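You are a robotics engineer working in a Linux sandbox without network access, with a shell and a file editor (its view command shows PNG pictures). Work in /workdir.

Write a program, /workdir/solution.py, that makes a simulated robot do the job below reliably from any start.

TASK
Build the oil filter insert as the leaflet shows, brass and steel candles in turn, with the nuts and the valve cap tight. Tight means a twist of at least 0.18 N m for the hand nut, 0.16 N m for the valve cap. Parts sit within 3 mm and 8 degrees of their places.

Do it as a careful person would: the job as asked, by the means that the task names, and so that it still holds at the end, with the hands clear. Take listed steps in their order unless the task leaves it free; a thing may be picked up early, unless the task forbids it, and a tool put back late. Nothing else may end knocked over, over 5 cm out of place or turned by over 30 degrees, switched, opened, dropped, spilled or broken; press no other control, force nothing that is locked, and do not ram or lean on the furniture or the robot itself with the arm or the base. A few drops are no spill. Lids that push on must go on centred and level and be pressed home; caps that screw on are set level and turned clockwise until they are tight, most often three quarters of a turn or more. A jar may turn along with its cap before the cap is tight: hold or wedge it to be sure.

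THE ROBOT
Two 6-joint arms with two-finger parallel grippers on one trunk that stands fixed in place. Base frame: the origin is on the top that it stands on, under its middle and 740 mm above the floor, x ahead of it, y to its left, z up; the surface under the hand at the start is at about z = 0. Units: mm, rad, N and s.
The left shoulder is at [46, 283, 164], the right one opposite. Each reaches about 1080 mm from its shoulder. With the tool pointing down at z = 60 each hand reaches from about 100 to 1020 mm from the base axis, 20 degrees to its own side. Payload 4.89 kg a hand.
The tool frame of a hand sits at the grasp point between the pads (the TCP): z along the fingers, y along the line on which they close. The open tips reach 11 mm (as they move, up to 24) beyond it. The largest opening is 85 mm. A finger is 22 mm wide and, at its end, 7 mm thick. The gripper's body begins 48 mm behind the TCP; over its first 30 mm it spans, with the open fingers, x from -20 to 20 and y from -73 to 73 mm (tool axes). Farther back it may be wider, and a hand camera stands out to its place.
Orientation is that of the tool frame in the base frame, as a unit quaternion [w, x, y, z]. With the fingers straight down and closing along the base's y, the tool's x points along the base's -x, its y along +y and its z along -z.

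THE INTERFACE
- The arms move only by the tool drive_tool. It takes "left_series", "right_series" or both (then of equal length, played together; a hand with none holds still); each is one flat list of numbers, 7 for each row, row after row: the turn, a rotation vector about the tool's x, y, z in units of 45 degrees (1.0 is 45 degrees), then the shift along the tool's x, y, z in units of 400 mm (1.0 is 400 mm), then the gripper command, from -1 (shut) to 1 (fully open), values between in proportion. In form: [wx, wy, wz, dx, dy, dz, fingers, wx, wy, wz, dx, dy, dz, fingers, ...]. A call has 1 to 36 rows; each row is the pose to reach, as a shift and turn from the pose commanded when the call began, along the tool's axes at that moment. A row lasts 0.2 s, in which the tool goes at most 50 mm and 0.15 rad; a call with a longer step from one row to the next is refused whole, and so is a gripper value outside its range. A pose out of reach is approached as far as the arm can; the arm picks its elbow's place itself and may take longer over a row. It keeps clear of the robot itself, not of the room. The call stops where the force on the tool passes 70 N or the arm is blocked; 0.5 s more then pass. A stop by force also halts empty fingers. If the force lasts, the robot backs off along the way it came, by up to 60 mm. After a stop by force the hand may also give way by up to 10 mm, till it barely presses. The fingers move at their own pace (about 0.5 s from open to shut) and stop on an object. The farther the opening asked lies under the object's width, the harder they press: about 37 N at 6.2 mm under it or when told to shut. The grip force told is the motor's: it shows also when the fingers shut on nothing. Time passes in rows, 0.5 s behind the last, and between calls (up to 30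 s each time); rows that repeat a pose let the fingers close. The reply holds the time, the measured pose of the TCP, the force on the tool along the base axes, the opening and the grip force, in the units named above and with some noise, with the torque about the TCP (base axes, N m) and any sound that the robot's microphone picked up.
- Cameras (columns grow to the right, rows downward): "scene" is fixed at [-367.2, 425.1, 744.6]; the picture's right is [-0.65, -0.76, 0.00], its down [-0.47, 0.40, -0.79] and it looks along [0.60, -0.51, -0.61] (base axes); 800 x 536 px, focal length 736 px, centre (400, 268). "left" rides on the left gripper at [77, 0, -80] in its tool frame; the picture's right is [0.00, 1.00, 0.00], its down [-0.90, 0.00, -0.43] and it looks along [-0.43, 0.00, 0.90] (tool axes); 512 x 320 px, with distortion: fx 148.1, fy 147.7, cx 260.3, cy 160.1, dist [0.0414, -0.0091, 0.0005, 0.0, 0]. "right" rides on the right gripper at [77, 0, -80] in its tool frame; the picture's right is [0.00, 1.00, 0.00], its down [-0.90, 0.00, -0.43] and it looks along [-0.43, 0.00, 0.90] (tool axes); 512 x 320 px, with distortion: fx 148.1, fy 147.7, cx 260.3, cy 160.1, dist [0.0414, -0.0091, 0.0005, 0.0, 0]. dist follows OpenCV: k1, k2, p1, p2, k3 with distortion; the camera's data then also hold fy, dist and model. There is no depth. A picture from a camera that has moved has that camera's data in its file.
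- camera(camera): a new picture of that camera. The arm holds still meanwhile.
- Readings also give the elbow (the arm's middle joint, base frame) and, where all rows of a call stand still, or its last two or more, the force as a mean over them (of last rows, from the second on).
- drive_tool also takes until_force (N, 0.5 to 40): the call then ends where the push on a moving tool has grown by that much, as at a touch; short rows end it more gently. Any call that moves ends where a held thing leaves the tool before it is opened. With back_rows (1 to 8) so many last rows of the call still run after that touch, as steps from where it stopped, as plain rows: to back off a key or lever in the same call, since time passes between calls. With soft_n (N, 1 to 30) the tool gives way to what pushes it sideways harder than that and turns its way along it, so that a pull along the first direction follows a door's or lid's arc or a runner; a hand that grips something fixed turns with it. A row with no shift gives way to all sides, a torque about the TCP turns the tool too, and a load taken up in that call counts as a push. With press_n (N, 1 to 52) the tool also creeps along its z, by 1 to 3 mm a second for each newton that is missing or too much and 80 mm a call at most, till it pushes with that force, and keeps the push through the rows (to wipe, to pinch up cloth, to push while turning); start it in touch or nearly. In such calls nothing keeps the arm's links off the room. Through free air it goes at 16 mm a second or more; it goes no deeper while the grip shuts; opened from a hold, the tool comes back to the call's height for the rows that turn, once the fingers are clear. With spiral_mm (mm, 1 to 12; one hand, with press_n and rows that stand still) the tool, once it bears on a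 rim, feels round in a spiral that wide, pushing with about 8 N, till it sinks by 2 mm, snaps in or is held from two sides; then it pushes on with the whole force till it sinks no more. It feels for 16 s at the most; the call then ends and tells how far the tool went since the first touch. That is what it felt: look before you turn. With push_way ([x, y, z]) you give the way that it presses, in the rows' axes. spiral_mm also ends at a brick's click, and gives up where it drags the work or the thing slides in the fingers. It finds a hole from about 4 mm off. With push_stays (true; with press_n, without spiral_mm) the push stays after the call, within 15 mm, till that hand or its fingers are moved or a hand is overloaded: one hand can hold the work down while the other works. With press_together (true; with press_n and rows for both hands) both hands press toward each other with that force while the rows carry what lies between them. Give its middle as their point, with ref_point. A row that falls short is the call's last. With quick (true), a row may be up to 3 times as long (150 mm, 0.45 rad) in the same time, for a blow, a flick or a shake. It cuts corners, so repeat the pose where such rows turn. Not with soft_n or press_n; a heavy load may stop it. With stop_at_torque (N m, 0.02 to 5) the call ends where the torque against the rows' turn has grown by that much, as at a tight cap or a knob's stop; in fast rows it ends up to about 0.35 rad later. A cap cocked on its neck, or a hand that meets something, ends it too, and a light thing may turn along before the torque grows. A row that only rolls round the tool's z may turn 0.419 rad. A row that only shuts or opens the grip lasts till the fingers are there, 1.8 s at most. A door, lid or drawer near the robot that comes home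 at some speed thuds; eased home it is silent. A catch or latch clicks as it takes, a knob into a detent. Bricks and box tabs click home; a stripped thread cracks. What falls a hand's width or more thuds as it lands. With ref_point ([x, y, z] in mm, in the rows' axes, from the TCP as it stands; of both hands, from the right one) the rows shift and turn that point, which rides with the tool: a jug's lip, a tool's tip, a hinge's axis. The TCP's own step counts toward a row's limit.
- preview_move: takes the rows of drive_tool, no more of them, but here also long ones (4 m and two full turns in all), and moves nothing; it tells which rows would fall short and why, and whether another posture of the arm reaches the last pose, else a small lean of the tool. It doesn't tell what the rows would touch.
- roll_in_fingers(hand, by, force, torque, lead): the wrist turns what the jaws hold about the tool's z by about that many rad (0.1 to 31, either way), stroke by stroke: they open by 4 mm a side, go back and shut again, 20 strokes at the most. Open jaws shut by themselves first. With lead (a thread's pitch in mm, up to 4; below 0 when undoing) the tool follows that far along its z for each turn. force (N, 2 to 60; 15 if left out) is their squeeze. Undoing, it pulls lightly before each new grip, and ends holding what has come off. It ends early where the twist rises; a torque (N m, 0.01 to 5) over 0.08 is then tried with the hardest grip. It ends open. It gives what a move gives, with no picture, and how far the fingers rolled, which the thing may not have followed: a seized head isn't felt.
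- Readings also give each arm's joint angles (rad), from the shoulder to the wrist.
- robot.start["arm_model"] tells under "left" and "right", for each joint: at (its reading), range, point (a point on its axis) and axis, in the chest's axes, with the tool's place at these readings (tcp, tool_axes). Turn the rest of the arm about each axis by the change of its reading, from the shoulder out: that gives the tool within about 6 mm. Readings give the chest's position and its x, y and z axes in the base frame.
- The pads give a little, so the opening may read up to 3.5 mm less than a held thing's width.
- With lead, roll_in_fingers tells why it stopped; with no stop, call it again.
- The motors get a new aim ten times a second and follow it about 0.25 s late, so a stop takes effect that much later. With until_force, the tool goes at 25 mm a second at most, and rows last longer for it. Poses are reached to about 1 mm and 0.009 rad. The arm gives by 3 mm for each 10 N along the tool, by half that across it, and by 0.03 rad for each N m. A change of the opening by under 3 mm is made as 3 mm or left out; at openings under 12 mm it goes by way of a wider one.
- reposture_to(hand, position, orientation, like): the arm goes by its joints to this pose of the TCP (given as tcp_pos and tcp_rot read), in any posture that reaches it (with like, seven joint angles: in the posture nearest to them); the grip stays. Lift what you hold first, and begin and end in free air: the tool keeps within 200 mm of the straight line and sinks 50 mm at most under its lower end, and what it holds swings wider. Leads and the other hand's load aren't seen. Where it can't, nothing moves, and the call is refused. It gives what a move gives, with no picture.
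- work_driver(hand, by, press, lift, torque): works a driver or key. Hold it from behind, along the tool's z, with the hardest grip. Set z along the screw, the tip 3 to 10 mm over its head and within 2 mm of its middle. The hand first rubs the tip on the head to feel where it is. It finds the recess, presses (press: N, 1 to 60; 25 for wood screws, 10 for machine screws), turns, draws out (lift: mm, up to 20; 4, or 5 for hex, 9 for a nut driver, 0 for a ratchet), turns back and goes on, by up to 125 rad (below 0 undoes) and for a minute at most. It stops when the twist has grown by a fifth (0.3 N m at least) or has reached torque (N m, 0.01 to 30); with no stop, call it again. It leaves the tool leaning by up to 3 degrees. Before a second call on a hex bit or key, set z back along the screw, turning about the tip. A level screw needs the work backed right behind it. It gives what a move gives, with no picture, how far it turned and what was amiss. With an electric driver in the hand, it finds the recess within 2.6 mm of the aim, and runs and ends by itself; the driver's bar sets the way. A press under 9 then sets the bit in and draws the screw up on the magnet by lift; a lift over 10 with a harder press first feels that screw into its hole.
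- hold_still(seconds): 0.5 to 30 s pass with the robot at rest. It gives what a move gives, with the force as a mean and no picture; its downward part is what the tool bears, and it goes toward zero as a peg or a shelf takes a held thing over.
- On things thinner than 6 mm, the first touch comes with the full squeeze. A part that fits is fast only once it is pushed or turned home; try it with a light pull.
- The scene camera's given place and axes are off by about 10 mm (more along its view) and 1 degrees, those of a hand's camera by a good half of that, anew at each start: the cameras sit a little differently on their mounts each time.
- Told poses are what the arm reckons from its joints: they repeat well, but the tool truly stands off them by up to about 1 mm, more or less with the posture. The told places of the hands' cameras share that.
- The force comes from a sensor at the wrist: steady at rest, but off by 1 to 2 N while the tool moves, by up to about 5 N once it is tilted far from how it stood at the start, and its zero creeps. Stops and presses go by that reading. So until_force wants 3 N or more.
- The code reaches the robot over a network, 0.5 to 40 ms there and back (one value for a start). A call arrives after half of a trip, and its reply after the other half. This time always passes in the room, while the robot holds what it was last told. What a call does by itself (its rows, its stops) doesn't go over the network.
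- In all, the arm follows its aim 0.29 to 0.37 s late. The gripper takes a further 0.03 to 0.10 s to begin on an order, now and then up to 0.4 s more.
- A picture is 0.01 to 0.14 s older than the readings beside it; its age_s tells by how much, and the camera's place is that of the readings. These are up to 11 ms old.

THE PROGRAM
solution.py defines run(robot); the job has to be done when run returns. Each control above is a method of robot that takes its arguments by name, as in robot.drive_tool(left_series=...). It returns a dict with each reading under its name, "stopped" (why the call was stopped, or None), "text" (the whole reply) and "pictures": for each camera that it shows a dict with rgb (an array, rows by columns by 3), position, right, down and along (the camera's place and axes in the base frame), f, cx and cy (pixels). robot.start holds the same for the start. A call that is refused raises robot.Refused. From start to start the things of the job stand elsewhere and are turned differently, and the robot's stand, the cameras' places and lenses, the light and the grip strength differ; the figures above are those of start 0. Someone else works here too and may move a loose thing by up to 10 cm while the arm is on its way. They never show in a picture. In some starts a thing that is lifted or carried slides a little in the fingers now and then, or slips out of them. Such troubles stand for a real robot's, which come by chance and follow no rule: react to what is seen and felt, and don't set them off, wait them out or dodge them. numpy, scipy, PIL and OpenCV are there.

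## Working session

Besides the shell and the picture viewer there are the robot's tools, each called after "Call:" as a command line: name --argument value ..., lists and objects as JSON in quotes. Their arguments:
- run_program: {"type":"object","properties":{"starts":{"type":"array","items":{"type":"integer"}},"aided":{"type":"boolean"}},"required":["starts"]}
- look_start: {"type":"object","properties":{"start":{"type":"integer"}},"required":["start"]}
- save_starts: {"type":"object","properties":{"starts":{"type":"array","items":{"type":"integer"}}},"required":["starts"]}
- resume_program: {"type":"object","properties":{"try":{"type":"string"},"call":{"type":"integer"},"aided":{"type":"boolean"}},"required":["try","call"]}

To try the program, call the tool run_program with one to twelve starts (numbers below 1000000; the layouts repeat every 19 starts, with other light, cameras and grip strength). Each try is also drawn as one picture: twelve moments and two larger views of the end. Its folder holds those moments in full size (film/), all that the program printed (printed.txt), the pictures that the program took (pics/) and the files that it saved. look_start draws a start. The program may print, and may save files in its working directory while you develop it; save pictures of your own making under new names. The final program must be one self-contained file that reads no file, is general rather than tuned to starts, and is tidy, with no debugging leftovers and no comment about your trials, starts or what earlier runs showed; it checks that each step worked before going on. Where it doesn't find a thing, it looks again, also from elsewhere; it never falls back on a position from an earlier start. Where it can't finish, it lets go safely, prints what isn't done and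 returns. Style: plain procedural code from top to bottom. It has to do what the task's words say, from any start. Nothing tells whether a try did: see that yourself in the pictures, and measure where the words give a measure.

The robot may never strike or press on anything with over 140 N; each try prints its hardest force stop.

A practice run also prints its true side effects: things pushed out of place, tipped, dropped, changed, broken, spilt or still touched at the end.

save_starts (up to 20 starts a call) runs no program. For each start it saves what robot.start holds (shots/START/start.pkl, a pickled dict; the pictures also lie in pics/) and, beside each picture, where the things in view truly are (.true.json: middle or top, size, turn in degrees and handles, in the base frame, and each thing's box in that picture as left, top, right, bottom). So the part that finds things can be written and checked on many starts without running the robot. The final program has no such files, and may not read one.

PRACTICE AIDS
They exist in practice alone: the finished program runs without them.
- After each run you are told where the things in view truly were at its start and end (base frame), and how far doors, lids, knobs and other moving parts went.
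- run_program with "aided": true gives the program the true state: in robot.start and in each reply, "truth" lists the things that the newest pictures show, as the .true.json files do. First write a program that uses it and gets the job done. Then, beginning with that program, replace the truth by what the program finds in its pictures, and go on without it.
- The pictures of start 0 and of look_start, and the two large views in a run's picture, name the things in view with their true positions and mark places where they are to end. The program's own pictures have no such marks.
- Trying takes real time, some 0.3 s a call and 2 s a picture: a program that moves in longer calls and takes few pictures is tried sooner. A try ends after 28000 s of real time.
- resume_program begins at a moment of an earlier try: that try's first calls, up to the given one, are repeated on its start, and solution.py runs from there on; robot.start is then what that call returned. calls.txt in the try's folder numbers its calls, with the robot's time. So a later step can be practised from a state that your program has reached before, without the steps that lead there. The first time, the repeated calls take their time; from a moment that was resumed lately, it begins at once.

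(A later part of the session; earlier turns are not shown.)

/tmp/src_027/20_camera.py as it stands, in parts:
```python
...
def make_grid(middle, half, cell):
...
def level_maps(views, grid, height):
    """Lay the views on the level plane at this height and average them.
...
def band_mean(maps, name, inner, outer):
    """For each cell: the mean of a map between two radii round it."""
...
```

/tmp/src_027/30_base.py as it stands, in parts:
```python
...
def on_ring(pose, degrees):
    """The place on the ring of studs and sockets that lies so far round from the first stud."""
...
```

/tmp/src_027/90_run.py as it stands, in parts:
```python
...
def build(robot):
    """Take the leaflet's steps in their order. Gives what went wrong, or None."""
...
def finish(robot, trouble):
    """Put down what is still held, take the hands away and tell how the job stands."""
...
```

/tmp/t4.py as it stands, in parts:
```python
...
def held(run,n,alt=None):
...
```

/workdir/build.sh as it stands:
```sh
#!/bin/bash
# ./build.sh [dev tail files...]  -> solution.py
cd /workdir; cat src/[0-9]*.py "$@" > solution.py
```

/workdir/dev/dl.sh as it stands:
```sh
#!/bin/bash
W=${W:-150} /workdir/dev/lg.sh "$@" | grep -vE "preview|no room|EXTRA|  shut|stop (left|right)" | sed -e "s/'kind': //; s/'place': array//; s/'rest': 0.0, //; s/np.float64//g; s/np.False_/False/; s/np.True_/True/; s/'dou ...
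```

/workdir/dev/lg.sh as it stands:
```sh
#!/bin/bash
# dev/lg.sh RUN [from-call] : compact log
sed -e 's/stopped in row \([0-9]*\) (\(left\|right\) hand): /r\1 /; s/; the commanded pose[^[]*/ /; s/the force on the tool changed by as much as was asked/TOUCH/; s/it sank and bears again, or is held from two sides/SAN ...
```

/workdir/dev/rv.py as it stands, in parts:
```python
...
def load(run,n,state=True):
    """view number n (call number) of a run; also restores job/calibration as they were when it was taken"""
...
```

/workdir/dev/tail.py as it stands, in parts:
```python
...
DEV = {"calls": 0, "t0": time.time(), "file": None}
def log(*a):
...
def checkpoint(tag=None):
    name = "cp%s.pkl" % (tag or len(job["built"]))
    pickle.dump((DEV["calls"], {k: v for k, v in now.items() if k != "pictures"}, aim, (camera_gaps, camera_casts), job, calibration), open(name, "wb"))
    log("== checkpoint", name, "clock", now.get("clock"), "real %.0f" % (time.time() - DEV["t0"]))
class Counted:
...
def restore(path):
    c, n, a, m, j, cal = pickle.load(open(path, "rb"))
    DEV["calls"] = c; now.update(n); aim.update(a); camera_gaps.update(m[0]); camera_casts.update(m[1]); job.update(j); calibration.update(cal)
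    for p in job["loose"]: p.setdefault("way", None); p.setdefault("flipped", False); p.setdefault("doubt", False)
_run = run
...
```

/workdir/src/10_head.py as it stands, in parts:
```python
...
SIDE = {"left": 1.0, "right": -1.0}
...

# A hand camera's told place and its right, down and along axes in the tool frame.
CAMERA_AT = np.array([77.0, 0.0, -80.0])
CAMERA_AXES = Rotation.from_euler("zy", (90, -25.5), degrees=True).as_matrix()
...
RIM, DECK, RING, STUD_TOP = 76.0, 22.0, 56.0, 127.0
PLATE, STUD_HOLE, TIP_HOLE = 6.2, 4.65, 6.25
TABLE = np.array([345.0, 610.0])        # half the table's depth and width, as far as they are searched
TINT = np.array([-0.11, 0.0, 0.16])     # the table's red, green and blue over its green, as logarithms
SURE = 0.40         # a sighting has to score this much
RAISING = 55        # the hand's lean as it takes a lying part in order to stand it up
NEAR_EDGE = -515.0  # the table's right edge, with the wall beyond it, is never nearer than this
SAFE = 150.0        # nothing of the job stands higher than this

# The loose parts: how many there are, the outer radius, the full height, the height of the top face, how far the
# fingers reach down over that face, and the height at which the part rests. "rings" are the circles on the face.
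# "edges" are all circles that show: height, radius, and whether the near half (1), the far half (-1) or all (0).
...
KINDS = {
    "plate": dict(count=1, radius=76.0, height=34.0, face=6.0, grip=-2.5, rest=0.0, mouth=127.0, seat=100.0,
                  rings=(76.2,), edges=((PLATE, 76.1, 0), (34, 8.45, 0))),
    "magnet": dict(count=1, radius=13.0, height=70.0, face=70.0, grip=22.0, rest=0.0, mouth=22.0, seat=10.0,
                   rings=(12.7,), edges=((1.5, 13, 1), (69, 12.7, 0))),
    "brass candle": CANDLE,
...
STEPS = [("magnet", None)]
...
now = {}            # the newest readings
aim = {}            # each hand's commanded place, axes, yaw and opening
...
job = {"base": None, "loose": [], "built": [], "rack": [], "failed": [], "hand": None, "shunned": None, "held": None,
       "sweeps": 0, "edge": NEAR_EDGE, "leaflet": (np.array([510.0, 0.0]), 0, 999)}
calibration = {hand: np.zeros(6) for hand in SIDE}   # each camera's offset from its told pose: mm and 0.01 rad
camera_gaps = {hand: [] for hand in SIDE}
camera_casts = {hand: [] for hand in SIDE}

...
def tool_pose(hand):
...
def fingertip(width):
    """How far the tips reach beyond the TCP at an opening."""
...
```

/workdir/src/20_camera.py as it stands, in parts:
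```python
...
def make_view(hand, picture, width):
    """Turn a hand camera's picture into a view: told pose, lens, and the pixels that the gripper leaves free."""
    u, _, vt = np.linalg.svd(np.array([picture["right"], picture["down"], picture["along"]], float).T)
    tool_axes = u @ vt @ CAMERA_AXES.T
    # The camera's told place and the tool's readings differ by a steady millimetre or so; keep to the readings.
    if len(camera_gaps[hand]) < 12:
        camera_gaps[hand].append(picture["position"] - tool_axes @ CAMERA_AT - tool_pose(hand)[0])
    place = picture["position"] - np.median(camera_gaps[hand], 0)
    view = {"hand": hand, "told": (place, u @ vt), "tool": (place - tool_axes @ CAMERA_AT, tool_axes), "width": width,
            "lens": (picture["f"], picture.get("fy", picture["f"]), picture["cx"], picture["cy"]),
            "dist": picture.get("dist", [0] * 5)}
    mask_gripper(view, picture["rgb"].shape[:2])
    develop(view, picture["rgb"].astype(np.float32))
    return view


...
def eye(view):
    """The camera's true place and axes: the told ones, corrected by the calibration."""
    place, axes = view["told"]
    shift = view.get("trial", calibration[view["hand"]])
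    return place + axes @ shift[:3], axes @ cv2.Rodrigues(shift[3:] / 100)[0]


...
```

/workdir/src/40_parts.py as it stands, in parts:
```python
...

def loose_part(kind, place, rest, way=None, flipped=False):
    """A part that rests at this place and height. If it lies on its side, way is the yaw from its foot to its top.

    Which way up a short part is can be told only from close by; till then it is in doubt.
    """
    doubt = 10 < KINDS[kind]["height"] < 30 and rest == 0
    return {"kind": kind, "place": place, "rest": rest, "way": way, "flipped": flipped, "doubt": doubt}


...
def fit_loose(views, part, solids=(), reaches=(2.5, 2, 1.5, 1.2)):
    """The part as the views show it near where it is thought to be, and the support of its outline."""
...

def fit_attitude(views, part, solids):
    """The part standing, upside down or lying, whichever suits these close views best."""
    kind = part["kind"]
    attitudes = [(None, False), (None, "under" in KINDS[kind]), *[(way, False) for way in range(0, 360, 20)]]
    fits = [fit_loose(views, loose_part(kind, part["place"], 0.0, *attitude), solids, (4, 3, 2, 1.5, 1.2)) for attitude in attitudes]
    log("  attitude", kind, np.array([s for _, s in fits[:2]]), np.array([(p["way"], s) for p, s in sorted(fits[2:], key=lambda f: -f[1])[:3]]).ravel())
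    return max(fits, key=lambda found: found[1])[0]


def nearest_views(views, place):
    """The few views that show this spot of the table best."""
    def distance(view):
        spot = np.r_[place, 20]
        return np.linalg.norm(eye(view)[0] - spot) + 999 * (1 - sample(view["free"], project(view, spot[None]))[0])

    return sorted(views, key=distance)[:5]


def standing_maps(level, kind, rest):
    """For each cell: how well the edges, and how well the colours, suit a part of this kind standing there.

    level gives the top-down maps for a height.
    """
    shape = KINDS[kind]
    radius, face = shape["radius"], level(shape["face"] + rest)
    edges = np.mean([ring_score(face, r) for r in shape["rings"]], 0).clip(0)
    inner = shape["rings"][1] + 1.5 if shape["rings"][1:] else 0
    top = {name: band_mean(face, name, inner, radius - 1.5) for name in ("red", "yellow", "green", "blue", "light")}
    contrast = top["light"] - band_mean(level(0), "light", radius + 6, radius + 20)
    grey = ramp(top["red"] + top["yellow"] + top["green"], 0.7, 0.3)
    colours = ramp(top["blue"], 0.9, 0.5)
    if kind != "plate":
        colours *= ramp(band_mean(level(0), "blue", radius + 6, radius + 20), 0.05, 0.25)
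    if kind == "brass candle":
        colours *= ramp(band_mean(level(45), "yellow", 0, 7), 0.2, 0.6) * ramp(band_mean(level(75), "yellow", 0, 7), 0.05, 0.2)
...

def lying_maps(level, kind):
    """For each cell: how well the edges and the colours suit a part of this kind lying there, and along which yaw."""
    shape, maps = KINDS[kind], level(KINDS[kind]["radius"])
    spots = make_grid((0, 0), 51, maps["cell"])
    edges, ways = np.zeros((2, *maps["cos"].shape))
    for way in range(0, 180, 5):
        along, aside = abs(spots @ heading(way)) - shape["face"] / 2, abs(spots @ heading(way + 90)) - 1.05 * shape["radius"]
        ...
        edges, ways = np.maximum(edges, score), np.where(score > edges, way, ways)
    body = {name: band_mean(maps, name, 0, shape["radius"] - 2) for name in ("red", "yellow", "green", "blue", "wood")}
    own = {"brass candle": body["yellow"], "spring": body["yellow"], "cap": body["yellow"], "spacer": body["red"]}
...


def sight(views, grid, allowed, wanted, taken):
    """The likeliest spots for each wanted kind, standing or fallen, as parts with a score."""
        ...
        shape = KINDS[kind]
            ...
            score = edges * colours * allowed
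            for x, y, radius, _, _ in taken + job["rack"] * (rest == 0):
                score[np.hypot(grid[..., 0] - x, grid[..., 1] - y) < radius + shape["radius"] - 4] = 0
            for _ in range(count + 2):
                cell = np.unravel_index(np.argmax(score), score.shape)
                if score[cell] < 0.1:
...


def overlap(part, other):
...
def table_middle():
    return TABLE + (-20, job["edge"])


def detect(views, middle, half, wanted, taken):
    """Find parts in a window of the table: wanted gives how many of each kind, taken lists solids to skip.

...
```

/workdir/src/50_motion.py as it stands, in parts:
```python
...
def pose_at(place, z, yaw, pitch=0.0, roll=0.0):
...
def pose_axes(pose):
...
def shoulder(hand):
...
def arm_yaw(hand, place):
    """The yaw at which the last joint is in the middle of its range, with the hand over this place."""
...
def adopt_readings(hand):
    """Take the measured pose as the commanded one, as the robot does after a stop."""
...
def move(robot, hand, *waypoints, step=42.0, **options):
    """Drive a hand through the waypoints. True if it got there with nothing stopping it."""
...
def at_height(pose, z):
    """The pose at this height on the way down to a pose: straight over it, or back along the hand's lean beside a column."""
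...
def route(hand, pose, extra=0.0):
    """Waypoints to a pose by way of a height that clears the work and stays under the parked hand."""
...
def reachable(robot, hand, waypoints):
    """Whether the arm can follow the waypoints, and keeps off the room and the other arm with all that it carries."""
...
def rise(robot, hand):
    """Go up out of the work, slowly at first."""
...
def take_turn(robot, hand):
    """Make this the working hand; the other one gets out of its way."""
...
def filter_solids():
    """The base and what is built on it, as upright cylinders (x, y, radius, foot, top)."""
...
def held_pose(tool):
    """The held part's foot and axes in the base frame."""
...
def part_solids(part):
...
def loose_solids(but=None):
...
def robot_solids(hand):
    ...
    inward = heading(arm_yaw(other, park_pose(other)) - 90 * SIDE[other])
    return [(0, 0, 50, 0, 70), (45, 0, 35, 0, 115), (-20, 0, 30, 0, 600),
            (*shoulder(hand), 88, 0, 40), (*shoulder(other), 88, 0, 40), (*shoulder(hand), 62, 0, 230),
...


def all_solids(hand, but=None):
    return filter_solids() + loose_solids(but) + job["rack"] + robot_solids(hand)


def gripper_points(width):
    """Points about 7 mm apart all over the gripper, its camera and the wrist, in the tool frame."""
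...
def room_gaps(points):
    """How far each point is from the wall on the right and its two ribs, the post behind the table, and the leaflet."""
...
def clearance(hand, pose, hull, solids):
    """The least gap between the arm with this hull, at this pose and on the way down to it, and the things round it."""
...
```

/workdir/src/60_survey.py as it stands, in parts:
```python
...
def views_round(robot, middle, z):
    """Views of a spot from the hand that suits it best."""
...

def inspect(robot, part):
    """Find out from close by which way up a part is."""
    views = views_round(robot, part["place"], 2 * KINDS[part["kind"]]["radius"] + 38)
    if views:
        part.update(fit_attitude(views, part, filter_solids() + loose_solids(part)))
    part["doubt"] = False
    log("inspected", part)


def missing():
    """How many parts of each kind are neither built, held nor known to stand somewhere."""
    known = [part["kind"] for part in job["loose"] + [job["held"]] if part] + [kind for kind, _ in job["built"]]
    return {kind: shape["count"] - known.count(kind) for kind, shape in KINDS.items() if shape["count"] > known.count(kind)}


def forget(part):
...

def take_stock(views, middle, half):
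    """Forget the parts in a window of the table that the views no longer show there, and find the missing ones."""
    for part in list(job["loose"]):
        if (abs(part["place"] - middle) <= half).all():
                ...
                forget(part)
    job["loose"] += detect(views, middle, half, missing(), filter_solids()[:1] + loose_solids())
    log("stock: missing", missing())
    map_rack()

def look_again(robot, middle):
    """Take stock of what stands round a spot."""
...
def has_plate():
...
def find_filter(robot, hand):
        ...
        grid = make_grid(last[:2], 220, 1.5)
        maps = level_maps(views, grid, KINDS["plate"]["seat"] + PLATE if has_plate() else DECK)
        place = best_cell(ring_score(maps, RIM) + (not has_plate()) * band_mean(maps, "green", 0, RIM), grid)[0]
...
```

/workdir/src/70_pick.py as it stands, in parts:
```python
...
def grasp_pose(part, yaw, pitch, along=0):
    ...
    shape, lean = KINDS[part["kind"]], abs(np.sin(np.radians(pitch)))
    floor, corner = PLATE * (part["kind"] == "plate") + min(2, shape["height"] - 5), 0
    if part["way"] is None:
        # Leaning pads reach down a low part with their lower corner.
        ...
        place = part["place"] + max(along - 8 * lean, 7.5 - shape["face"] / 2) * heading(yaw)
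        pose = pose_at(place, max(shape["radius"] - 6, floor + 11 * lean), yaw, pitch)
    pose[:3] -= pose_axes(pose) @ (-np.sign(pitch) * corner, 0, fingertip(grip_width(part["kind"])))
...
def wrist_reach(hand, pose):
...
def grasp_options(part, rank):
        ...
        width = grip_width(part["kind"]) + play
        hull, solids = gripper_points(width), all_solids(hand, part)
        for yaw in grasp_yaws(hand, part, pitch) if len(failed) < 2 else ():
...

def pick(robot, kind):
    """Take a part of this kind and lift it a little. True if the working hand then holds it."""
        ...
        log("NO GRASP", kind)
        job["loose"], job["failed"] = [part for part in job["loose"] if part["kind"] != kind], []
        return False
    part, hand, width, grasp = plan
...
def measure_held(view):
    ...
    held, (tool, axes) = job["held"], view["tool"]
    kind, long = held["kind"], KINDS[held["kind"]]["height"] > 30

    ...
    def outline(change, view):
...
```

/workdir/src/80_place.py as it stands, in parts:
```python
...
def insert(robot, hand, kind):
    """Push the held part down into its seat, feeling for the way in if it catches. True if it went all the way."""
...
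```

View /tmp/o.png

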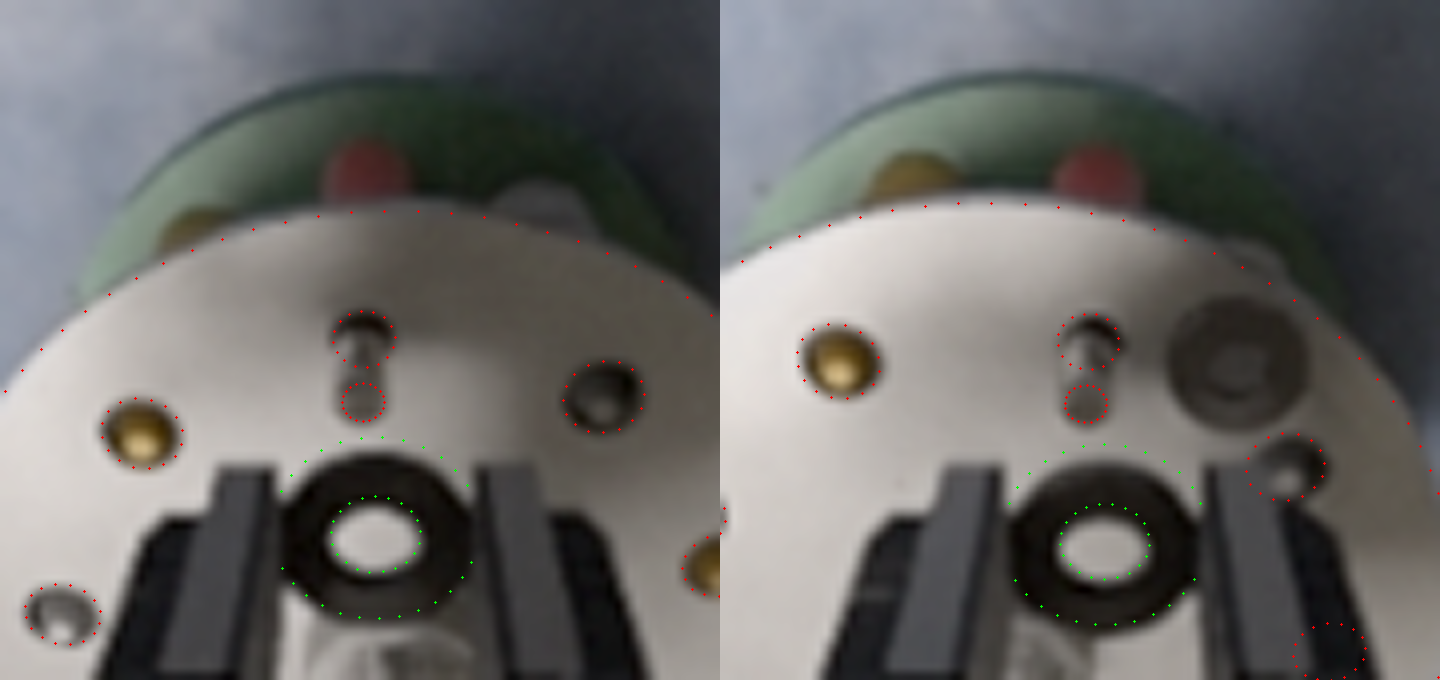

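```bash
cd /workdir; cat > /tmp/a.py <<'EOF'
import sys; sys.path.insert(0,'/workdir/dev')
from rv import *
for d in sorted(glob.glob('/workdir/runs/029_start*'))[:6]:
    c,n,a,m,j,cal=pickle.load(open(d+'/cp1.pkl','rb'))
    for h in S.SIDE:
        g=np.array(m[0][h]); print(d[-11:],h,np.median(g,0),g.std(0))
import json
for f in sorted(glob.glob('/workdir/runs/029_start16/pics/*'))[:4]: print(f)
EOF
python /tmp/a.py; dev/lg.sh 029_start16 672 678 | cut -c1-170; grep -E "^67[3-8] " runs/029_start16/calls.txt; grep -v "probe\|RESULT" runs/033_start16/log.txt | head -5 | cut -c1-220
```

```text
/029_start0 left [ 0.67 -0.44 -0.56] [0.18 0.15 0.13]
/029_start0 right [ 0.8   0.96 -0.27] [0.15 0.15 0.12]
029_start11 left [ 0.1  -0.72 -0.58] [0.13 0.14 0.12]
029_start11 right [ 1.18  0.39 -0.49] [0.2  0.17 0.13]
029_start12 left [-0.11  0.47 -0.43] [0.16 0.22 0.19]
029_start12 right [-1.06 -0.43 -0.29] [0.17 0.16 0.19]
029_start14 left [-0.7   0.31 -0.6 ] [0.26 0.17 0.18]
029_start14 right [-0.42 -1.25 -0.28] [0.21 0.16 0.14]
029_start16 left [-2.25 -0.44 -2.23] [2.12 2.39 0.19]
029_start16 right [ 1.06 -0.62 -0.32] [0.12 0.17 0.17]
029_start17 left [-0.33  0.65 -0.38] [0.13 0.13 0.18]
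029_start17 right [-0.78 -0.34 -0.25] [0.14 0.17 0.21]
/workdir/runs/029_start16/pics/000_left.json
/workdir/runs/029_start16/pics/000_left.png
/workdir/runs/029_start16/pics/000_right.json
/workdir/runs/029_start16/pics/000_right.png
[673] place washer 0 -88 gap 1.70
[675] held washer [-0.68 -0.38 -1.86 0. -0.11 0. ] 0.72 other [-0.68 -0.38 -1.86 0. -0.11 0. ] 0
[675] filter [ 0.32 0.29 -0.35] 0.81
[676] off [272.61 -20.2 131.16]
[677] stop left [273.12 -19.84 131.84 -88.47 -0.12 -0.26] [273.4 -20.1 148.8] r7 TOUCH [-0.3, -0.1, -0.1]
[677] first [273.11 -20.1 127.96] [-0.3, -0.1, -0.1]
[678] EXTRA {'the left tool went since the first touch': [-1.0, 0.3, -6.8]}
[678] SPIRAL r3 the held thing left the tool [272.07 -19.83 119.96] [0.7, -0.6, 1.3] 1041.70
673 1029.5 s preview_move
674 1032.4 s drive_tool
675 1032.4 s camera
676 1034.5 s drive_tool
677 1036.4 s drive_tool
678 1041.7 s drive_tool
[666]   held washer [-0.66 -0.38 -1.82  0.   -0.11  0.  ] 0.72 other [-0.66 -0.38 -1.82  0.   -0.11  0.  ] 0
[666]   filter [ 0.12  0.1  -0.2 ] 0.83
[668] stop left [272.79 -20.06 142.88 -88.87  -0.12  -0.26] [272.8 -20.4 149.5] stopped in row 10 (left hand): the force on the tool changed by as much as was asked; the commanded pose now lies on the row's line, as far 
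[669] stop left [274.09 -20.06 142.88 -88.87  -0.12  -0.26] [273.7 -19.9 149.3] stopped in row 14 (left hand): the force on the tool changed by as much as was asked; the commanded pose now lies on the row's line, as far 
[670] stop left [273.44 -18.93 142.88 -88.87  -0.12  -0.26] [273.5 -19.1 149.6] stopped in row 14 (left hand): the force on the tool changed by as much as was asked; the commanded pose now lies on the row's line, as far 
```

```bash
cd /workdir; cat > /tmp/a.py <<'EOF'
import sys; sys.path.insert(0,'/workdir/dev')
from rv import *
for d,ns in (('029_start16',(675,705)),('033_start16',(666,))):
  for n in ns:
    v,c,job,cal=pickle.load(open(f'/workdir/runs/{d}/v{n:04d}.pkl','rb'))
    S.job.update(job)
    print(d,n,'tool',v['tool'][0],'z axis',v['tool'][1][:,2]*57.3,'foot',S.held_pose(v['tool'])[0],'stud',S.on_ring(job['base'],0),'held',job['held']['foot'],job['held']['axes'][:,2]*57.3)
EOF
python /tmp/a.py
```

```text
029_start16 675 tool [274.7  -17.3  180.38] z axis [  0.41  -0.48 -57.3 ] foot [274.85 -16.82 157.68] stud [272.19 -20.23] held [ 0.67 -0.   22.7 ] [ -0.23   0.25 -57.3 ]
029_start16 705 tool [273.63 -16.11 181.47] z axis [  0.13  -0.14 -57.3 ] foot [273.83 -16.55 158.17] stud [272.84 -19.91] held [-0.4  0.  23.3] [  0.    0.  -57.3]
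033_start16 666 tool [274.63 -17.38 180.86] z axis [  0.43  -0.46 -57.3 ] foot [274.78 -16.89 158.16] stud [272.19 -20.23] held [ 0.67 -0.   22.7 ] [ -0.23   0.25 -57.3 ]
```

```bash
cd /workdir; cat > /tmp/a.py <<'EOF'
import sys; sys.path.insert(0,'/workdir/dev')
from rv import *
from scipy.spatial.transform import Rotation as R
for d in sorted(glob.glob('/workdir/runs/02*_start*')):
    if not os.path.exists(d+'/cp1.pkl'): continue
    c,n,a,m,j,cal=pickle.load(open(d+'/cp1.pkl','rb'))
    for h in S.SIDE:
        g=np.array(m[0][h] if isinstance(m,tuple) else m[h])
        if g.std(0).max()>0.4: print(d[-11:],h,np.median(g,0),g.std(0))
print(len(glob.glob('/workdir/shots/*/start.pkl')))
for f in sorted(glob.glob('/workdir/shots/*/start.pkl'),key=lambda f:int(f.split('/')[-2])):
    s=pickle.load(open(f,'rb')); out=[]
    for h in S.SIDE:
        p=s['pictures'][h]; w,x,y,z=s[h+'_tcp_rot']; A=R.from_quat([x,y,z,w]).as_matrix()
        C=np.array([p['right'],p['down'],p['along']],float).T
        out+=[A.T@(np.array(p['position'])-s[h+'_tcp_pos']),R.from_matrix(A.T@C@S.CAMERA_AXES.T).as_rotvec(degrees=True)]
    print(f.split('/')[-2],*out)
EOF
python /tmp/a.py
```

```text
025_start32 left [-0.4   0.84 -1.32] [1.02 1.21 0.2 ]
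027_start40 right [ 0.47 -1.18 -0.78] [0.63 0.58 0.19]
029_start16 left [-2.25 -0.44 -2.23] [2.12 2.39 0.19]
19
0 [ 76.   -0.5 -79.6] [0.04 0.03 0.02] [ 75.94   0.9  -79.95] [-0.01  0.02 -0.04]
1 [ 77.46   0.9  -79.45] [0.01 0.   0.05] [ 77.9  -0.5 -79.5] [-0.    0.01  0.07]
2 [ 77.54   0.36 -79.85] [0.07 0.03 0.14] [ 77.14  -0.64 -79.66] [0.09 0.04 0.07]
3 [ 77.5   0.3 -79.6] [0.07 0.06 0.  ] [ 77.1  -0.9 -79.8] [0.07 0.01 0.05]
4 [ 76.2   0.2 -79.4] [-0.03  0.03  0.01] [ 76.94   1.35 -79.75] [-0.02  0.04 -0.04]
5 [ 76.4   0.7 -79.6] [-0.05 -0.01 -0.06] [ 77.6    0.66 -79.9 ] [ 0.   -0.06 -0.  ]
6 [ 77.1  -0.9 -79.4] [-0.01 -0.05 -0.02] [ 76.1   -0.35 -79.6 ] [ 0.03  0.01 -0.06]
7 [ 76.86  -0.7  -79.45] [ 0.11 -0.03 -0.  ] [ 75.7    0.76 -79.6 ] [ 0.12 -0.03 -0.02]
8 [ 77.6    0.36 -79.6 ] [ 0.03 -0.05  0.13] [ 77.34  -0.75 -79.75] [-0.01  0.02  0.03]
9 [ 76.3    0.05 -79.7 ] [ 0.03 -0.07  0.08] [ 77.    1.  -79.6] [ 0.01 -0.02  0.05]
10 [ 76.4   0.  -79.5] [-0.05  0.06  0.1 ] [ 76.9   1.5 -79.8] [-0.05  0.1   0.11]
11 [ 76.64  -1.05 -79.55] [-0.02  0.12 -0.03] [ 75.74   0.5  -79.75] [ 0.03  0.15 -0.03]
12 [ 77.     0.75 -79.6 ] [ 0.08 -0.01 -0.04] [ 77.9  -0.2 -79.7] [ 0.1   0.01 -0.03]
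13 [ 77.1   0.5 -79.4] [0.07 0.06 0.01] [ 77.9  -0.1 -79.2] [0.03 0.01 0.02]
14 [ 77.64   0.19 -79.26] [-0.02 -0.03 -0.06] [ 77.44  -1.   -79.86] [ 0.03  0.01 -0.03]
15 [ 77.24  -0.7  -79.45] [ 0.02  0.09 -0.05] [ 75.6  -1.1 -79.3] [0.03 0.06 0.02]
16 [ 81.1  -0.8 -77.6] [ 0.11 -0.02 -0.03] [ 75.54  -0.54 -79.75] [ 0.14  0.   -0.02]
17 [ 77.3   0.5 -79.6] [-0.09  0.06 -0.05] [ 77.6   -0.24 -79.4 ] [-0.03 -0.05 -0.09]
18 [ 77.2   0.6 -79.5] [-0.04 -0.03 -0.08] [ 77.9   -0.44 -79.5 ] [-0.01 -0.02 -0.08]
```

```bash
cd /workdir; rm -rf /tmp/src_029; cp -r src /tmp/src_029; python - <<'EOF'
def sub(p, old, new, n=1):
    s=open(p).read(); assert s.count(old)>=1, (p, old); 
    if n==1: assert s.count(old)==1, (p, old, s.count(old))
    open(p,'w').write(s.replace(old,new))
def block(p, start, end, new):
    s=open(p).read(); a=s.index(start); b=s.index(end,a); open(p,'w').write(s[:a]+new+s[b:])
# 1. the camera's pose from the readings
block('src/20_camera.py','    """Turn a hand camera','            "lens"','''    """Turn a hand camera's picture into a view: the tool's pose, the lens, and the pixels that the gripper leaves free."""
    u, _, vt = np.linalg.svd(np.array([picture["right"], picture["down"], picture["along"]], float).T)
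    view = {"hand": hand, "tool": (tool_pose(hand)[0], u @ vt @ CAMERA_AXES.T), "width": width,
''')
block('src/20_camera.py','''    """The camera's true place''','    shift = view','''    """The camera's true place and axes: its usual mounting on the tool, corrected by the calibration."""
    tool, tool_axes = view["tool"]
    place, axes = tool + tool_axes @ CAMERA_AT, tool_axes @ CAMERA_AXES
''')
sub('src/10_head.py','camera_gaps = {hand: [] for hand in SIDE}\n','')
sub('src/10_head.py',"# A hand camera's told place","# A hand camera's usual place")
sub('src/10_head.py',"offset from its told pose","offset from its usual pose")
sub('dev/tail.py','(camera_gaps, camera_casts)','(None, camera_casts)')
sub('dev/tail.py',' camera_gaps.update(m[0]);','')
# 2. faint sightings, 3. parts on the plate
sub('src/10_head.py','PLATE, STUD_HOLE, TIP_HOLE = 6.2, 4.65, 6.25','PLATE, PLATE_TOP, STUD_HOLE, TIP_HOLE = 6.2, 106.2, 4.65, 6.25')
sub('src/10_head.py','TABLE = np.array([345.0, 610.0]) ','TABLE = np.array([365.0, 610.0]) ')
sub('src/10_head.py','SURE = 0.40         # a sighting has to score this much\n','SURE, FAINT = 0.40, 0.17    # a sighting counts from the first score on; from the second on, it earns a close look\n')
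sub('src/10_head.py','''"sweeps": 0, "edge"''','''"blank": [], "sweeps": 0, "edge"''')
sub('src/10_head.py','''SAFE = 150.0        # nothing of the job stands higher than this
''','''SAFE = 150.0        # nothing of the job stands higher than this
# The camera mast and the feet of both arms, as upright cylinders: x, y, radius, foot and top.
TRUNK = [(0, 0, 50, 0, 70), (45, 0, 35, 0, 115), (-20, 0, 30, 0, 600), (60, 420, 88, 0, 40), (60, -420, 88, 0, 40)]
''')
block('src/50_motion.py','''    return [(0, 0, 50, 0, 70)''','\n\ndef all_solids','''    return TRUNK + [(*shoulder(hand), 62, 0, 230)] + [(*(shoulder(other) + k * inward), 62, 0, 650) for k in (0, 80, 155)]
''')
sub('src/40_parts.py','return TABLE + (-20, job["edge"])','return TABLE + (-60, job["edge"])')
block('src/40_parts.py','def fit_attitude','def nearest_views','''def fit_attitude(views, part, solids):
    """The part standing, upside down or lying, whichever suits these close views best, and the support of its outline."""
    kind = part["kind"]
    attitudes = [(None, False), (None, "under" in KINDS[kind])] + [(way, False) for way in range(0, 360, 20) if kind != "washer"]
    fits = [fit_loose(views, loose_part(kind, part["place"], part["rest"], *attitude), solids, (4, 3, 2, 1.5, 1.2))
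            for attitude in attitudes]
    log("  attitude", kind, np.array([s for _, s in fits[:2]]), np.array([(p["way"], s) for p, s in sorted(fits[2:], key=lambda f: -f[1])[:3]]).ravel())
    return max(fits, key=lambda found: found[1])


''')
sub('src/40_parts.py','''    inner = shape["rings"][1] + 1.5''','''    if rest == PLATE_TOP:
        return edges, np.full(edges.shape, 0.5)
    inner = shape["rings"][1] + 1.5''')
sub('src/40_parts.py','''def lying_maps(level, kind):''','''def lying_maps(level, kind, rest):''')
sub('src/40_parts.py','''level(KINDS[kind]["radius"])''','''level(KINDS[kind]["radius"] + rest)''')
sub('src/40_parts.py','''    body = {name: band_mean(maps, name, 0, shape["radius"] - 2)''','''    if rest == PLATE_TOP:
        return edges, np.full(edges.shape, 0.5), ways
    body = {name: band_mean(maps, name, 0, shape["radius"] - 2)''')
block('src/40_parts.py','def sight(','                cell = np.unravel','''def sight(views, grid, allowed, wanted):
    """The likeliest spots for each wanted kind, standing or fallen, as parts with a score.

    A short part may also have fallen on the filter's plate.
    """
    level = lru_cache(5)(lambda height: level_maps(views, grid, height))
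    on_plate = np.linalg.norm(grid - job["base"][:2], axis=2) < RIM
    for kind, count in wanted.items():
        shape = KINDS[kind]
        rests = [0.0] + [PLATE_TOP] * (has_plate() and is_short(kind))
        options = [(rest, *standing_maps(level, kind, rest), None) for rest in {shape["rest"], *rests}]
        options += [(rest, *lying_maps(level, kind, rest)) for rest in rests if kind not in ("plate", "washer")]
        for rest, edges, colours, ways in options:
            score = edges * colours * (on_plate if rest == PLATE_TOP else allowed)
            taken = [solid for solid in filter_solids() + loose_solids() if solid[4] > rest]
            for x, y, radius, _, top in taken + TRUNK + job["rack"] * (rest == 0):
                score[np.hypot(grid[..., 0] - x, grid[..., 1] - y) < radius + shape["radius"] - 4] = 0
            for _ in range(count + 2):
''')
sub('src/40_parts.py','for x, y, radius, _, top in taken','for x, y, radius, _, _ in taken')
s=open('src/40_parts.py').read()
s=s[:s.index('def detect(')]+'''def detect(views, middle, half):
    """Add the missing parts that the views show in a window of the table; the likeliest sighting claims its spot first.

    Gives the faint sightings of short parts, the best first.
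    """
    grid, faint = make_grid(middle, np.add(half, 45), 1.5), []
    free = room_gaps(np.insert(grid.reshape(-1, 2), 2, 0, axis=1)).reshape(grid.shape[:2]) > 5
    allowed = (abs(grid - middle) <= half).all(2) & free & (abs(grid - table_middle()) < TABLE).all(2)
    sightings, found = sight(views, grid, allowed, missing()), []
    for part, score in sorted(sightings, key=lambda sighting: (sighting[0]["kind"] != "plate", -sighting[1])):
        if part["kind"] not in missing() or any(overlap(part, other) for other in found):
            continue
        if score > SURE and part["rest"] != PLATE_TOP:
            log("   found", part["kind"], part["place"], part["rest"], part["way"], score)
            found.append(part)
            job["loose"].append(part)
        elif score > FAINT and is_short(part["kind"]):
            log("   faint", part["kind"], part["place"], part["rest"], part["way"], score)
            faint.append(part)
    return faint
'''
s=s.replace('''def loose_part(''','''def is_short(kind):
    return KINDS[kind]["height"] < 30


def loose_part(''').replace('doubt = 10 < KINDS[kind]["height"] < 30 and rest == 0','doubt = is_short(kind) and kind != "washer" and rest == 0')
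open('src/40_parts.py','w').write(s)
block('src/60_survey.py','def inspect(','def missing','''def inspect(robot, part):
    """Find out from close by which way up a short part is. True if it is there at all."""
    views, support = views_round(robot, part["place"], part["rest"] + 2 * KINDS[part["kind"]]["radius"] + 38), 0
    if views:
        seen, support = fit_attitude(views, part, filter_solids() + loose_solids(part))
        part.update(seen)
    part["doubt"] = False
    log("inspected", part, support)
    return support > 0.42


''')
block('src/60_survey.py','def take_stock(','    for part in list','''def take_stock(robot, views, middle, half):
    """Forget the parts in a window of the table that the views no longer show there, and find the missing ones."""
''')
block('src/60_survey.py','    job["loose"] += detect','    log("stock','''    fresh = (part for part in detect(views, middle, half) if part["kind"] in missing()
             and all(np.linalg.norm(part["place"] - place) > 12 for place in job["blank"]))
    job["blank"] = job["blank"][-12:]
    for part in islice(fresh, 3):
        job["blank"].append(part["place"])
        if inspect(robot, part) and not any(overlap(part, other) for other in job["loose"]):
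            job["blank"].pop()
            job["loose"].append(part)
''')
sub('src/60_survey.py','take_stock(views,','take_stock(robot, views,',n=3)
sub('src/60_survey.py','KINDS["plate"]["seat"] + PLATE if has_plate()','PLATE_TOP if has_plate()')
sub('src/70_pick.py','''    floor, corner = PLATE * (part["kind"] == "plate") + min(2, shape["height"] - 5), 0
''','''    ground = PLATE if part["kind"] == "plate" else PLATE_TOP * (part["rest"] >= PLATE_TOP)
    floor, corner = ground + min(2, shape["height"] - 5), 0
''')
sub('src/70_pick.py','max(shape["radius"] - 6, floor + 11 * lean)','max(ground + shape["radius"] - 6, floor + 11 * lean)')
sub('src/70_pick.py','hull, solids = gripper_points(width), all_solids(hand, part)','hull, solids = gripper_points(width), [solid for solid in all_solids(hand, part) if solid[4] >= part["rest"]]')
sub('src/70_pick.py','held["kind"], KINDS[held["kind"]]["height"] > 30','held["kind"], not is_short(held["kind"])')
# 4. nudging
sub('src/70_pick.py','''def pick(robot, kind):''','''def push_options(hand, part):
    """Ways to push a part into the open with the shut fingers: a score, and the poses where the push begins and ends."""
    hull, solids, own = gripper_points(0), all_solids(hand, part), np.array(part_solids(part))
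    others = np.array(solids)

    def room(shift):
        apart = np.linalg.norm((own[:, :2] + shift)[:, None] - others[:, :2], axis=2) - own[:, 2:3] - others[:, 2]
        return min(apart.min(), (room_gaps(np.insert(own[:, :2] + shift, 2, 0, axis=1)) - own[:, 2]).min())

    for way in map(heading, range(0, 360, 45) if part["way"] is None else part["way"] + np.arange(0, 360, 90)):
        behind = part["place"] + way * (((own[:, :2] - part["place"]) @ way - own[:, 2]).min() - 17)
        on_table = (abs(part["place"] + 70 * way - table_middle()) < TABLE - 50).all()
        if not on_table or min(room(length * way) for length in (25, 50, 70)) < min(room(0), 0) - 2:
            continue
        # The fingers push low down, or high enough to pass over the rack.
        for turn, pitch, z in product(range(-135, 136, 45), (0, 25, -25), (4, 17)[:1 + (own[0, 4] > 17)]):
            poses = [pose_at(behind + length * way, z + 4 * (pitch != 0), arm_yaw(hand, behind) + turn, pitch) for length in (0, 38, 76)]
            for pose in poses:
                pose[:3] -= fingertip(0) * pose_axes(pose)[:, 2]
            gap = min(clearance(hand, pose, hull, solids) if 240 < wrist_reach(hand, pose) < 840 else 0 for pose in poses)
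            if gap > 1:
                yield min(gap, 12) + min(room(70 * way), 40) / 2 - abs(pitch) / 8 - z / 5 - abs(turn) / 100, poses[0], poses[2]


def nudge(robot, part):
    """Push a part that leaves no room for a grasp into the open, and look where it has got to. False if that can't be done."""
    options = sorted(((*option, hand) for hand in SIDE for option in push_options(hand, part)), key=lambda option: -option[0])
    for score, start, end, hand in options[:40]:
        take_turn(robot, hand)
        aim[hand]["width"] = 0.0
        if reachable(robot, hand, route(hand, start, 30) + [end]):
            log("NUDGE", part, hand, start, end, score)
            if move(robot, hand, *route(hand, at_height(start, SAFE + 25))) and move(robot, hand, start, step=5, until_force=6):
                move(robot, hand, end, step=4, until_force=10)
            rise(robot, hand)
            forget(part)
            look_again(robot, part["place"] + (end - start)[:2])
            return True
    return False


def pick(robot, kind):''')
sub('src/70_pick.py','''        job["loose"], job["failed"] = [part for part in job["loose"] if part["kind"] != kind], []
        return False''','''        if not any(nudge(robot, part) for part in parts if part["rest"] == 0):
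            job["loose"] = [part for part in job["loose"] if part["kind"] != kind]
        job["failed"] = []
        return False''')
EOF
sed -i 's/    for p in job\["loose"\]: p.setdefault("way", None)/    job.setdefault("blank", [])\n&/' dev/tail.py; ./build.sh dev/tail.py; python -c "import solution"; grep -n "told" src/*.py dev/*.py | cut -c1-140
```

```text
src/40_parts.py:52:    Which way up a short part is can be told only from close by; till then it is in doubt.
src/80_place.py:5:    """The tool's pose at about this yaw that rests the held part at this place and height, upright unless told otherwise.
dev/t2.py:10:        W=[v for v in V if np.linalg.norm(v['told'][0][:2]-c)<230]
dev/t_cal.py:8:        ex=[v for v in sv if S.sample(v['free'],S.project(v,S.base_outline(rough)[0][:,:3])).mean()>.85 and np.linalg.norm(v[
```

```bash
cd /workdir
cat > /tmp/a.py <<'EOF'
import sys,time; sys.path.insert(0,'/workdir/dev')
from rv import *
S.log=lambda *a: print(*[("%.2f"%x if isinstance(x,(float,np.floating)) else x) for x in a])
def views(run,a,b):
    ns=sorted(int(os.path.basename(p)[1:5]) for p in glob.glob(f'/workdir/runs/{run}/v*.pkl'))
    return [load(run,n) for n in ns if a<n<=b]
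for run,a,b,whole in (('029_start17',720,732,0),('029_start16',682,694,0),('029_start16',731,773,1),('029_start5',277,319,1),('029_start2',697,739,1)):
    vs=views(run,a,b); print('==',run,len(vs),S.missing()); t=time.time()
    if run=='029_start5': S.job['loose']=[p for p in S.job['loose'] if p['kind']!='brass candle']
    S.detect(vs,*((S.table_middle(),S.TABLE) if whole else (np.mean([v['tool'][0][:2] for v in vs],0),135))); print('t',time.time()-t)
EOF
python /tmp/a.py 2>&1 | cut -c1-110
```

```text
== 029_start17 4 {'nut': 1}
   faint nut [244.52  -1.47] 0.00 98.41 0.30
   faint nut [244.32  -1.3 ] 0.00 278.97 0.27
t 1.060131311416626
== 029_start16 4 {'washer': 1}
   faint washer [294.11 -14.35] 106.20 None 0.33
   faint washer [197.04 -67.59] 0.00 None 0.21
   faint washer [225.93  -7.33] 0.00 None 0.19
   faint washer [367.7  -44.56] 0.00 None 0.18
t 0.3811168670654297
== 029_start16 14 {'washer': 1}
   faint washer [293.58 -14.22] 106.20 None 0.32
   faint washer [445.51  15.48] 14.00 None 0.18
   faint washer [454.87  -2.88] 14.00 None 0.18
   faint washer [ 206.5  -117.95] 0.00 None 0.17
t 3.825552463531494
== 029_start5 14 {'brass candle': 1, 'washer': 2}
   found brass candle [82.42 50.01] 0.00 142.90 0.53
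   faint washer [ 280.01 -193.68] 0.00 None 0.32
   faint washer [462.36 -74.14] 14.00 None 0.28
   faint washer [468.89 163.31] 0.00 None 0.26
   faint washer [465.43   5.06] 14.00 None 0.24
   faint washer [ 465.06 -123.43] 14.00 None 0.22
t 7.503889322280884
== 029_start2 14 {'poppet': 1}
   found poppet [-44.93 217.29] 0.00 None 0.60
t 5.081647872924805
```

```bash
cd /workdir; cat > /tmp/b.py <<'EOF'
import sys,time; sys.path.insert(0,'/workdir/dev')
from rv import *
S.log=lambda *a: None
for run,n,place,way in (('029_start5',232,(80.9,48.2),147.1),('029_start11',217,(192.66,-41.0),233.2)):
    load(run,n); part=S.loose_part('brass candle',np.array(place),0.0,way); S.job['loose'].append(part); t=time.time()
    o=sorted(((*op,h) for h in S.SIDE for op in S.push_options(h,part)),key=lambda x:-x[0])
    print(run,len(o),'%.1fs'%(time.time()-t))
    for x in o[:3]: print(' ',*x)
EOF
python /tmp/b.py
```

```text
029_start5 17 1.2s
  16.864315618708467 [ 141.37   20.75   30.02 -105.51  -25.      0.  ] [  77.56   62.03   30.02 -105.51  -25.      0.  ] left
  16.414315618708468 [ 147.56   15.91   30.02 -150.51  -25.      0.  ] [  83.75   57.19   30.02 -150.51  -25.      0.  ] left
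  15.964315618708467 [148.45  13.86  30.02 196.98 -25.     0.  ] [ 84.63  55.14  30.02 196.98 -25.     0.  ] right
029_start11 17 1.8s
  14.404992700980234 [227.14  21.83  30.02 -49.29 -25.     0.  ] [181.62 -39.02  30.02 -49.29 -25.     0.  ] left
  12.08480686611642 [225.79  20.42  43.02 141.65  25.     0.  ] [180.26 -40.43  43.02 141.65  25.     0.  ] right
  11.923994097218943 [227.14  21.83  43.02 -49.29 -25.     0.  ] [181.62 -39.02  43.02 -49.29 -25.     0.  ] left
```

```bash
cd /workdir; cat > dev/again.py <<'EOF'
import glob, re
def resume_drop(robot, cases):
    """cases: run -> (call of the view taken after the drop, steps to reach)"""
    for run, (call, steps) in cases.items():
        d = "/workdir/runs/" + run
        clock = float([l.split()[1] for l in open(d + "/calls.txt") if l.startswith("%d " % call)][0])
        if abs(clock - robot.start["clock"]) < 0.3: break
    else: raise RuntimeError("unknown moment %s" % robot.start["clock"])
    cp = max((c for c in glob.glob(d + "/cp*.pkl") if pickle.load(open(c, "rb"))[0] <= call), key=lambda c: pickle.load(open(c, "rb"))[0])
    restore(cp); v, c, j, cal = pickle.load(open(d + "/v%04d.pkl" % call, "rb")); job.update(j); DEV["calls"] = call
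    if run == "029_start16": calibration["left"][:3] += CAMERA_AXES.T @ (3.6, 0, 1.8)
    robot = Counted(robot); now.update(robot.hold_still(seconds=0.5))
    for hand in SIDE: aim[hand]["width"] = now[hand + "_width"]; adopt_readings(hand)
    del STEPS[steps:]
    try:
        look_again(robot, v["tool"][0][:2]); finish(robot, build(robot))
    except Exception: log("CRASH", traceback.format_exc()); raise
    checkpoint("end")
EOF
cat > dev/x.py <<'EOF'
def run(robot):
    resume_drop(robot, {"029_start5": (220, 4), "029_start11": (205, 4), "029_start16": (682, 14), "029_start17": (720, 17), "029_start2": (684, 18)})
EOF
./build.sh dev/tail.py dev/again.py dev/x.py; dev/dl.sh 029_start2 680 700 | cut -c1-100
```

```text
[682] INJECT poppet 4 [155.7 96.4 191.7] [('spacer tu', [350.0, 49.0, 61.0], 180), ('valve pop', [-4
[684] DROPPED
[696] stock: missing {'poppet': 1}
```

Call:
resume_program --try "029_start5" --call 220

```text
start 5: the program ran to its end; ended at 818 s after 410 calls; force stops 0; side effects: none; picture: runs/034_start5/film.png
truly, at the start (base frame, mm): filter base middle [309.0, -67.0, 63.0], turned -81.0 degrees; magnet core middle [115.0, -231.0, 35.0], turned -56.0 degrees; steel filter candle middle [290.0, -255.0, 50.0], turned -106.0 degrees; brass filter candle middle [342.0, 67.0, 50.0], turned -68.0 degrees; steel filter candle middle [263.0, -190.0, 50.0], turned -121.0 degrees; brass filter candle middle [406.0, 55.0, 50.0], turned -82.0 degrees; steel filter candle middle [376.0, -224.0, 50.0], turned -93.0 degrees; spacer tube middle [293.0, 102.0, 39.0], turned -104.0 degrees; thick washer middle [467.0, -17.0, 16.0], turned -91.0 degrees; spacer tube middle [455.0, 157.0, 39.0], turned -64.0 degrees;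 thick washer middle [466.0, -72.0, 16.0], turned -91.0 degrees; spacer tube middle [491.0, 159.0, 39.0], turned -93.0 degrees; thick washer middle [465.0, -127.0, 16.0], turned -91.0 degrees; filter top plate middle [363.0, -391.0, 17.0], turned -43.0 degrees; valve spring middle [450.0, 94.0, 10.0], turned -118.0 degrees; hand nut middle [239.0, 383.0, 7.0], turned -113.0 degrees
truly, at the end (base frame, mm): filter base middle [309.0, -67.0, 63.0], turned -81.0 degrees; magnet core middle [309.0, -67.0, 45.0], turned -102.0 degrees; brass filter candle middle [23.0, 69.0, 11.0], turned -115.0 degrees; steel filter candle middle [290.0, -255.0, 50.0], turned -106.0 degrees; brass filter candle middle [255.0, -57.0, 60.0], turned 19.0 degrees; steel filter candle middle [263.0, -190.0, 50.0], turned -121.0 degrees; brass filter candle middle [346.0, -25.0, 60.0], turned 165.0 degrees; steel filter candle middle [376.0, -224.0, 50.0], turned -93.0 degrees; spacer tube middle [293.0, 102.0, 39.0], turned -104.0 degrees; thick washer middle [468.0, -18.0, 16.0], turned -83.0 degrees; spacer tube middle [455.0, 157.0, 39.0], turned -64.0 degrees; thick washer middle [466.0, -74.0, 10.0], turned -89.0 degrees; spacer tube middle [491.0, 159.0, 39.0], turned -93.0 degrees; thick washer middle [466.0, -128.0, 2.0], turned -91.0 degrees; filter top plate middle [363.0, -391.0, 17.0], turned -43.0 degrees; valve poppet middle [150.0, -38.0, 8.0], turned -153.0 degrees
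Not done: a brass candle could not be fitted. Not in place: brass candle.
```

Call:
resume_program --try "029_start11" --call 205

```text
start 11: the program ran to its end; ended at 526 s after 127 calls; force stops 0; side effects: none; picture: runs/035_start11/film.png
truly, at the start (base frame, mm): filter base middle [284.0, -74.0, 63.0], turned -96.0 degrees; magnet core middle [474.0, -228.0, 35.0], turned 81.0 degrees; brass filter candle middle [258.0, 48.0, 50.0], turned -102.0 degrees; steel filter candle middle [264.0, -213.0, 50.0], turned -55.0 degrees; brass filter candle middle [330.0, 40.0, 50.0], turned -93.0 degrees; steel filter candle middle [345.0, -209.0, 50.0], turned -67.0 degrees; brass filter candle middle [400.0, 67.0, 50.0], turned -79.0 degrees; steel filter candle middle [400.0, -140.0, 50.0], turned -107.0 degrees; spacer tube middle [358.0, 171.0, 39.0], turned -77.0 degrees; thick washer middle [461.0, 7.0, 16.0], turned -88.0 degrees; spacer tube middle [498.0, 180.0, 39.0], turned -106.0 degrees; thick washer middle [463.0, -48.0, 16.0], turned -88.0 degrees; spacer tube middle [424.0, 125.0, 39.0], turned -100.0 degrees; thick washer middle [466.0, -103.0, 16.0], turned -88.0 degrees; filter top plate middle [320.0, -353.0, 17.0], turned -161.0 degrees; valve poppet middle [511.0, 124.0, 8.0], turned 115.0 degrees
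truly, at the end (base frame, mm): filter base middle [284.0, -74.0, 63.0], turned -96.0 degrees; magnet core middle [284.0, -74.0, 45.0], turned -129.0 degrees; brass filter candle middle [331.0, -42.0, 60.0], turned -14.0 degrees; steel filter candle middle [264.0, -213.0, 50.0], turned -55.0 degrees; brass filter candle middle [288.0, -130.0, 60.0], turned 12.0 degrees; steel filter candle middle [345.0, -209.0, 50.0], turned -67.0 degrees; brass filter candle middle [234.0, -49.0, 60.0], turned -105.0 degrees; steel filter candle middle [400.0, -140.0, 50.0], turned -107.0 degrees; spacer tube middle [358.0, 171.0, 39.0], turned -77.0 degrees; thick washer middle [461.0, 7.0, 16.0], turned -88.0 degrees; spacer tube middle [498.0, 180.0, 39.0], turned -106.0 degrees; thick washer middle [463.0, -48.0, 16.0], turned -88.0 degrees; spacer tube middle [424.0, 125.0, 39.0], turned -100.0 degrees; thick washer middle [466.0, -103.0, 16.0], turned -88.0 degrees; filter top plate middle [320.0, -353.0, 17.0], turned -161.0 degrees; valve poppet middle [511.0, 124.0, 8.0], turned 115.0 degrees
The filter insert is built; its nuts and cap are tight.
```

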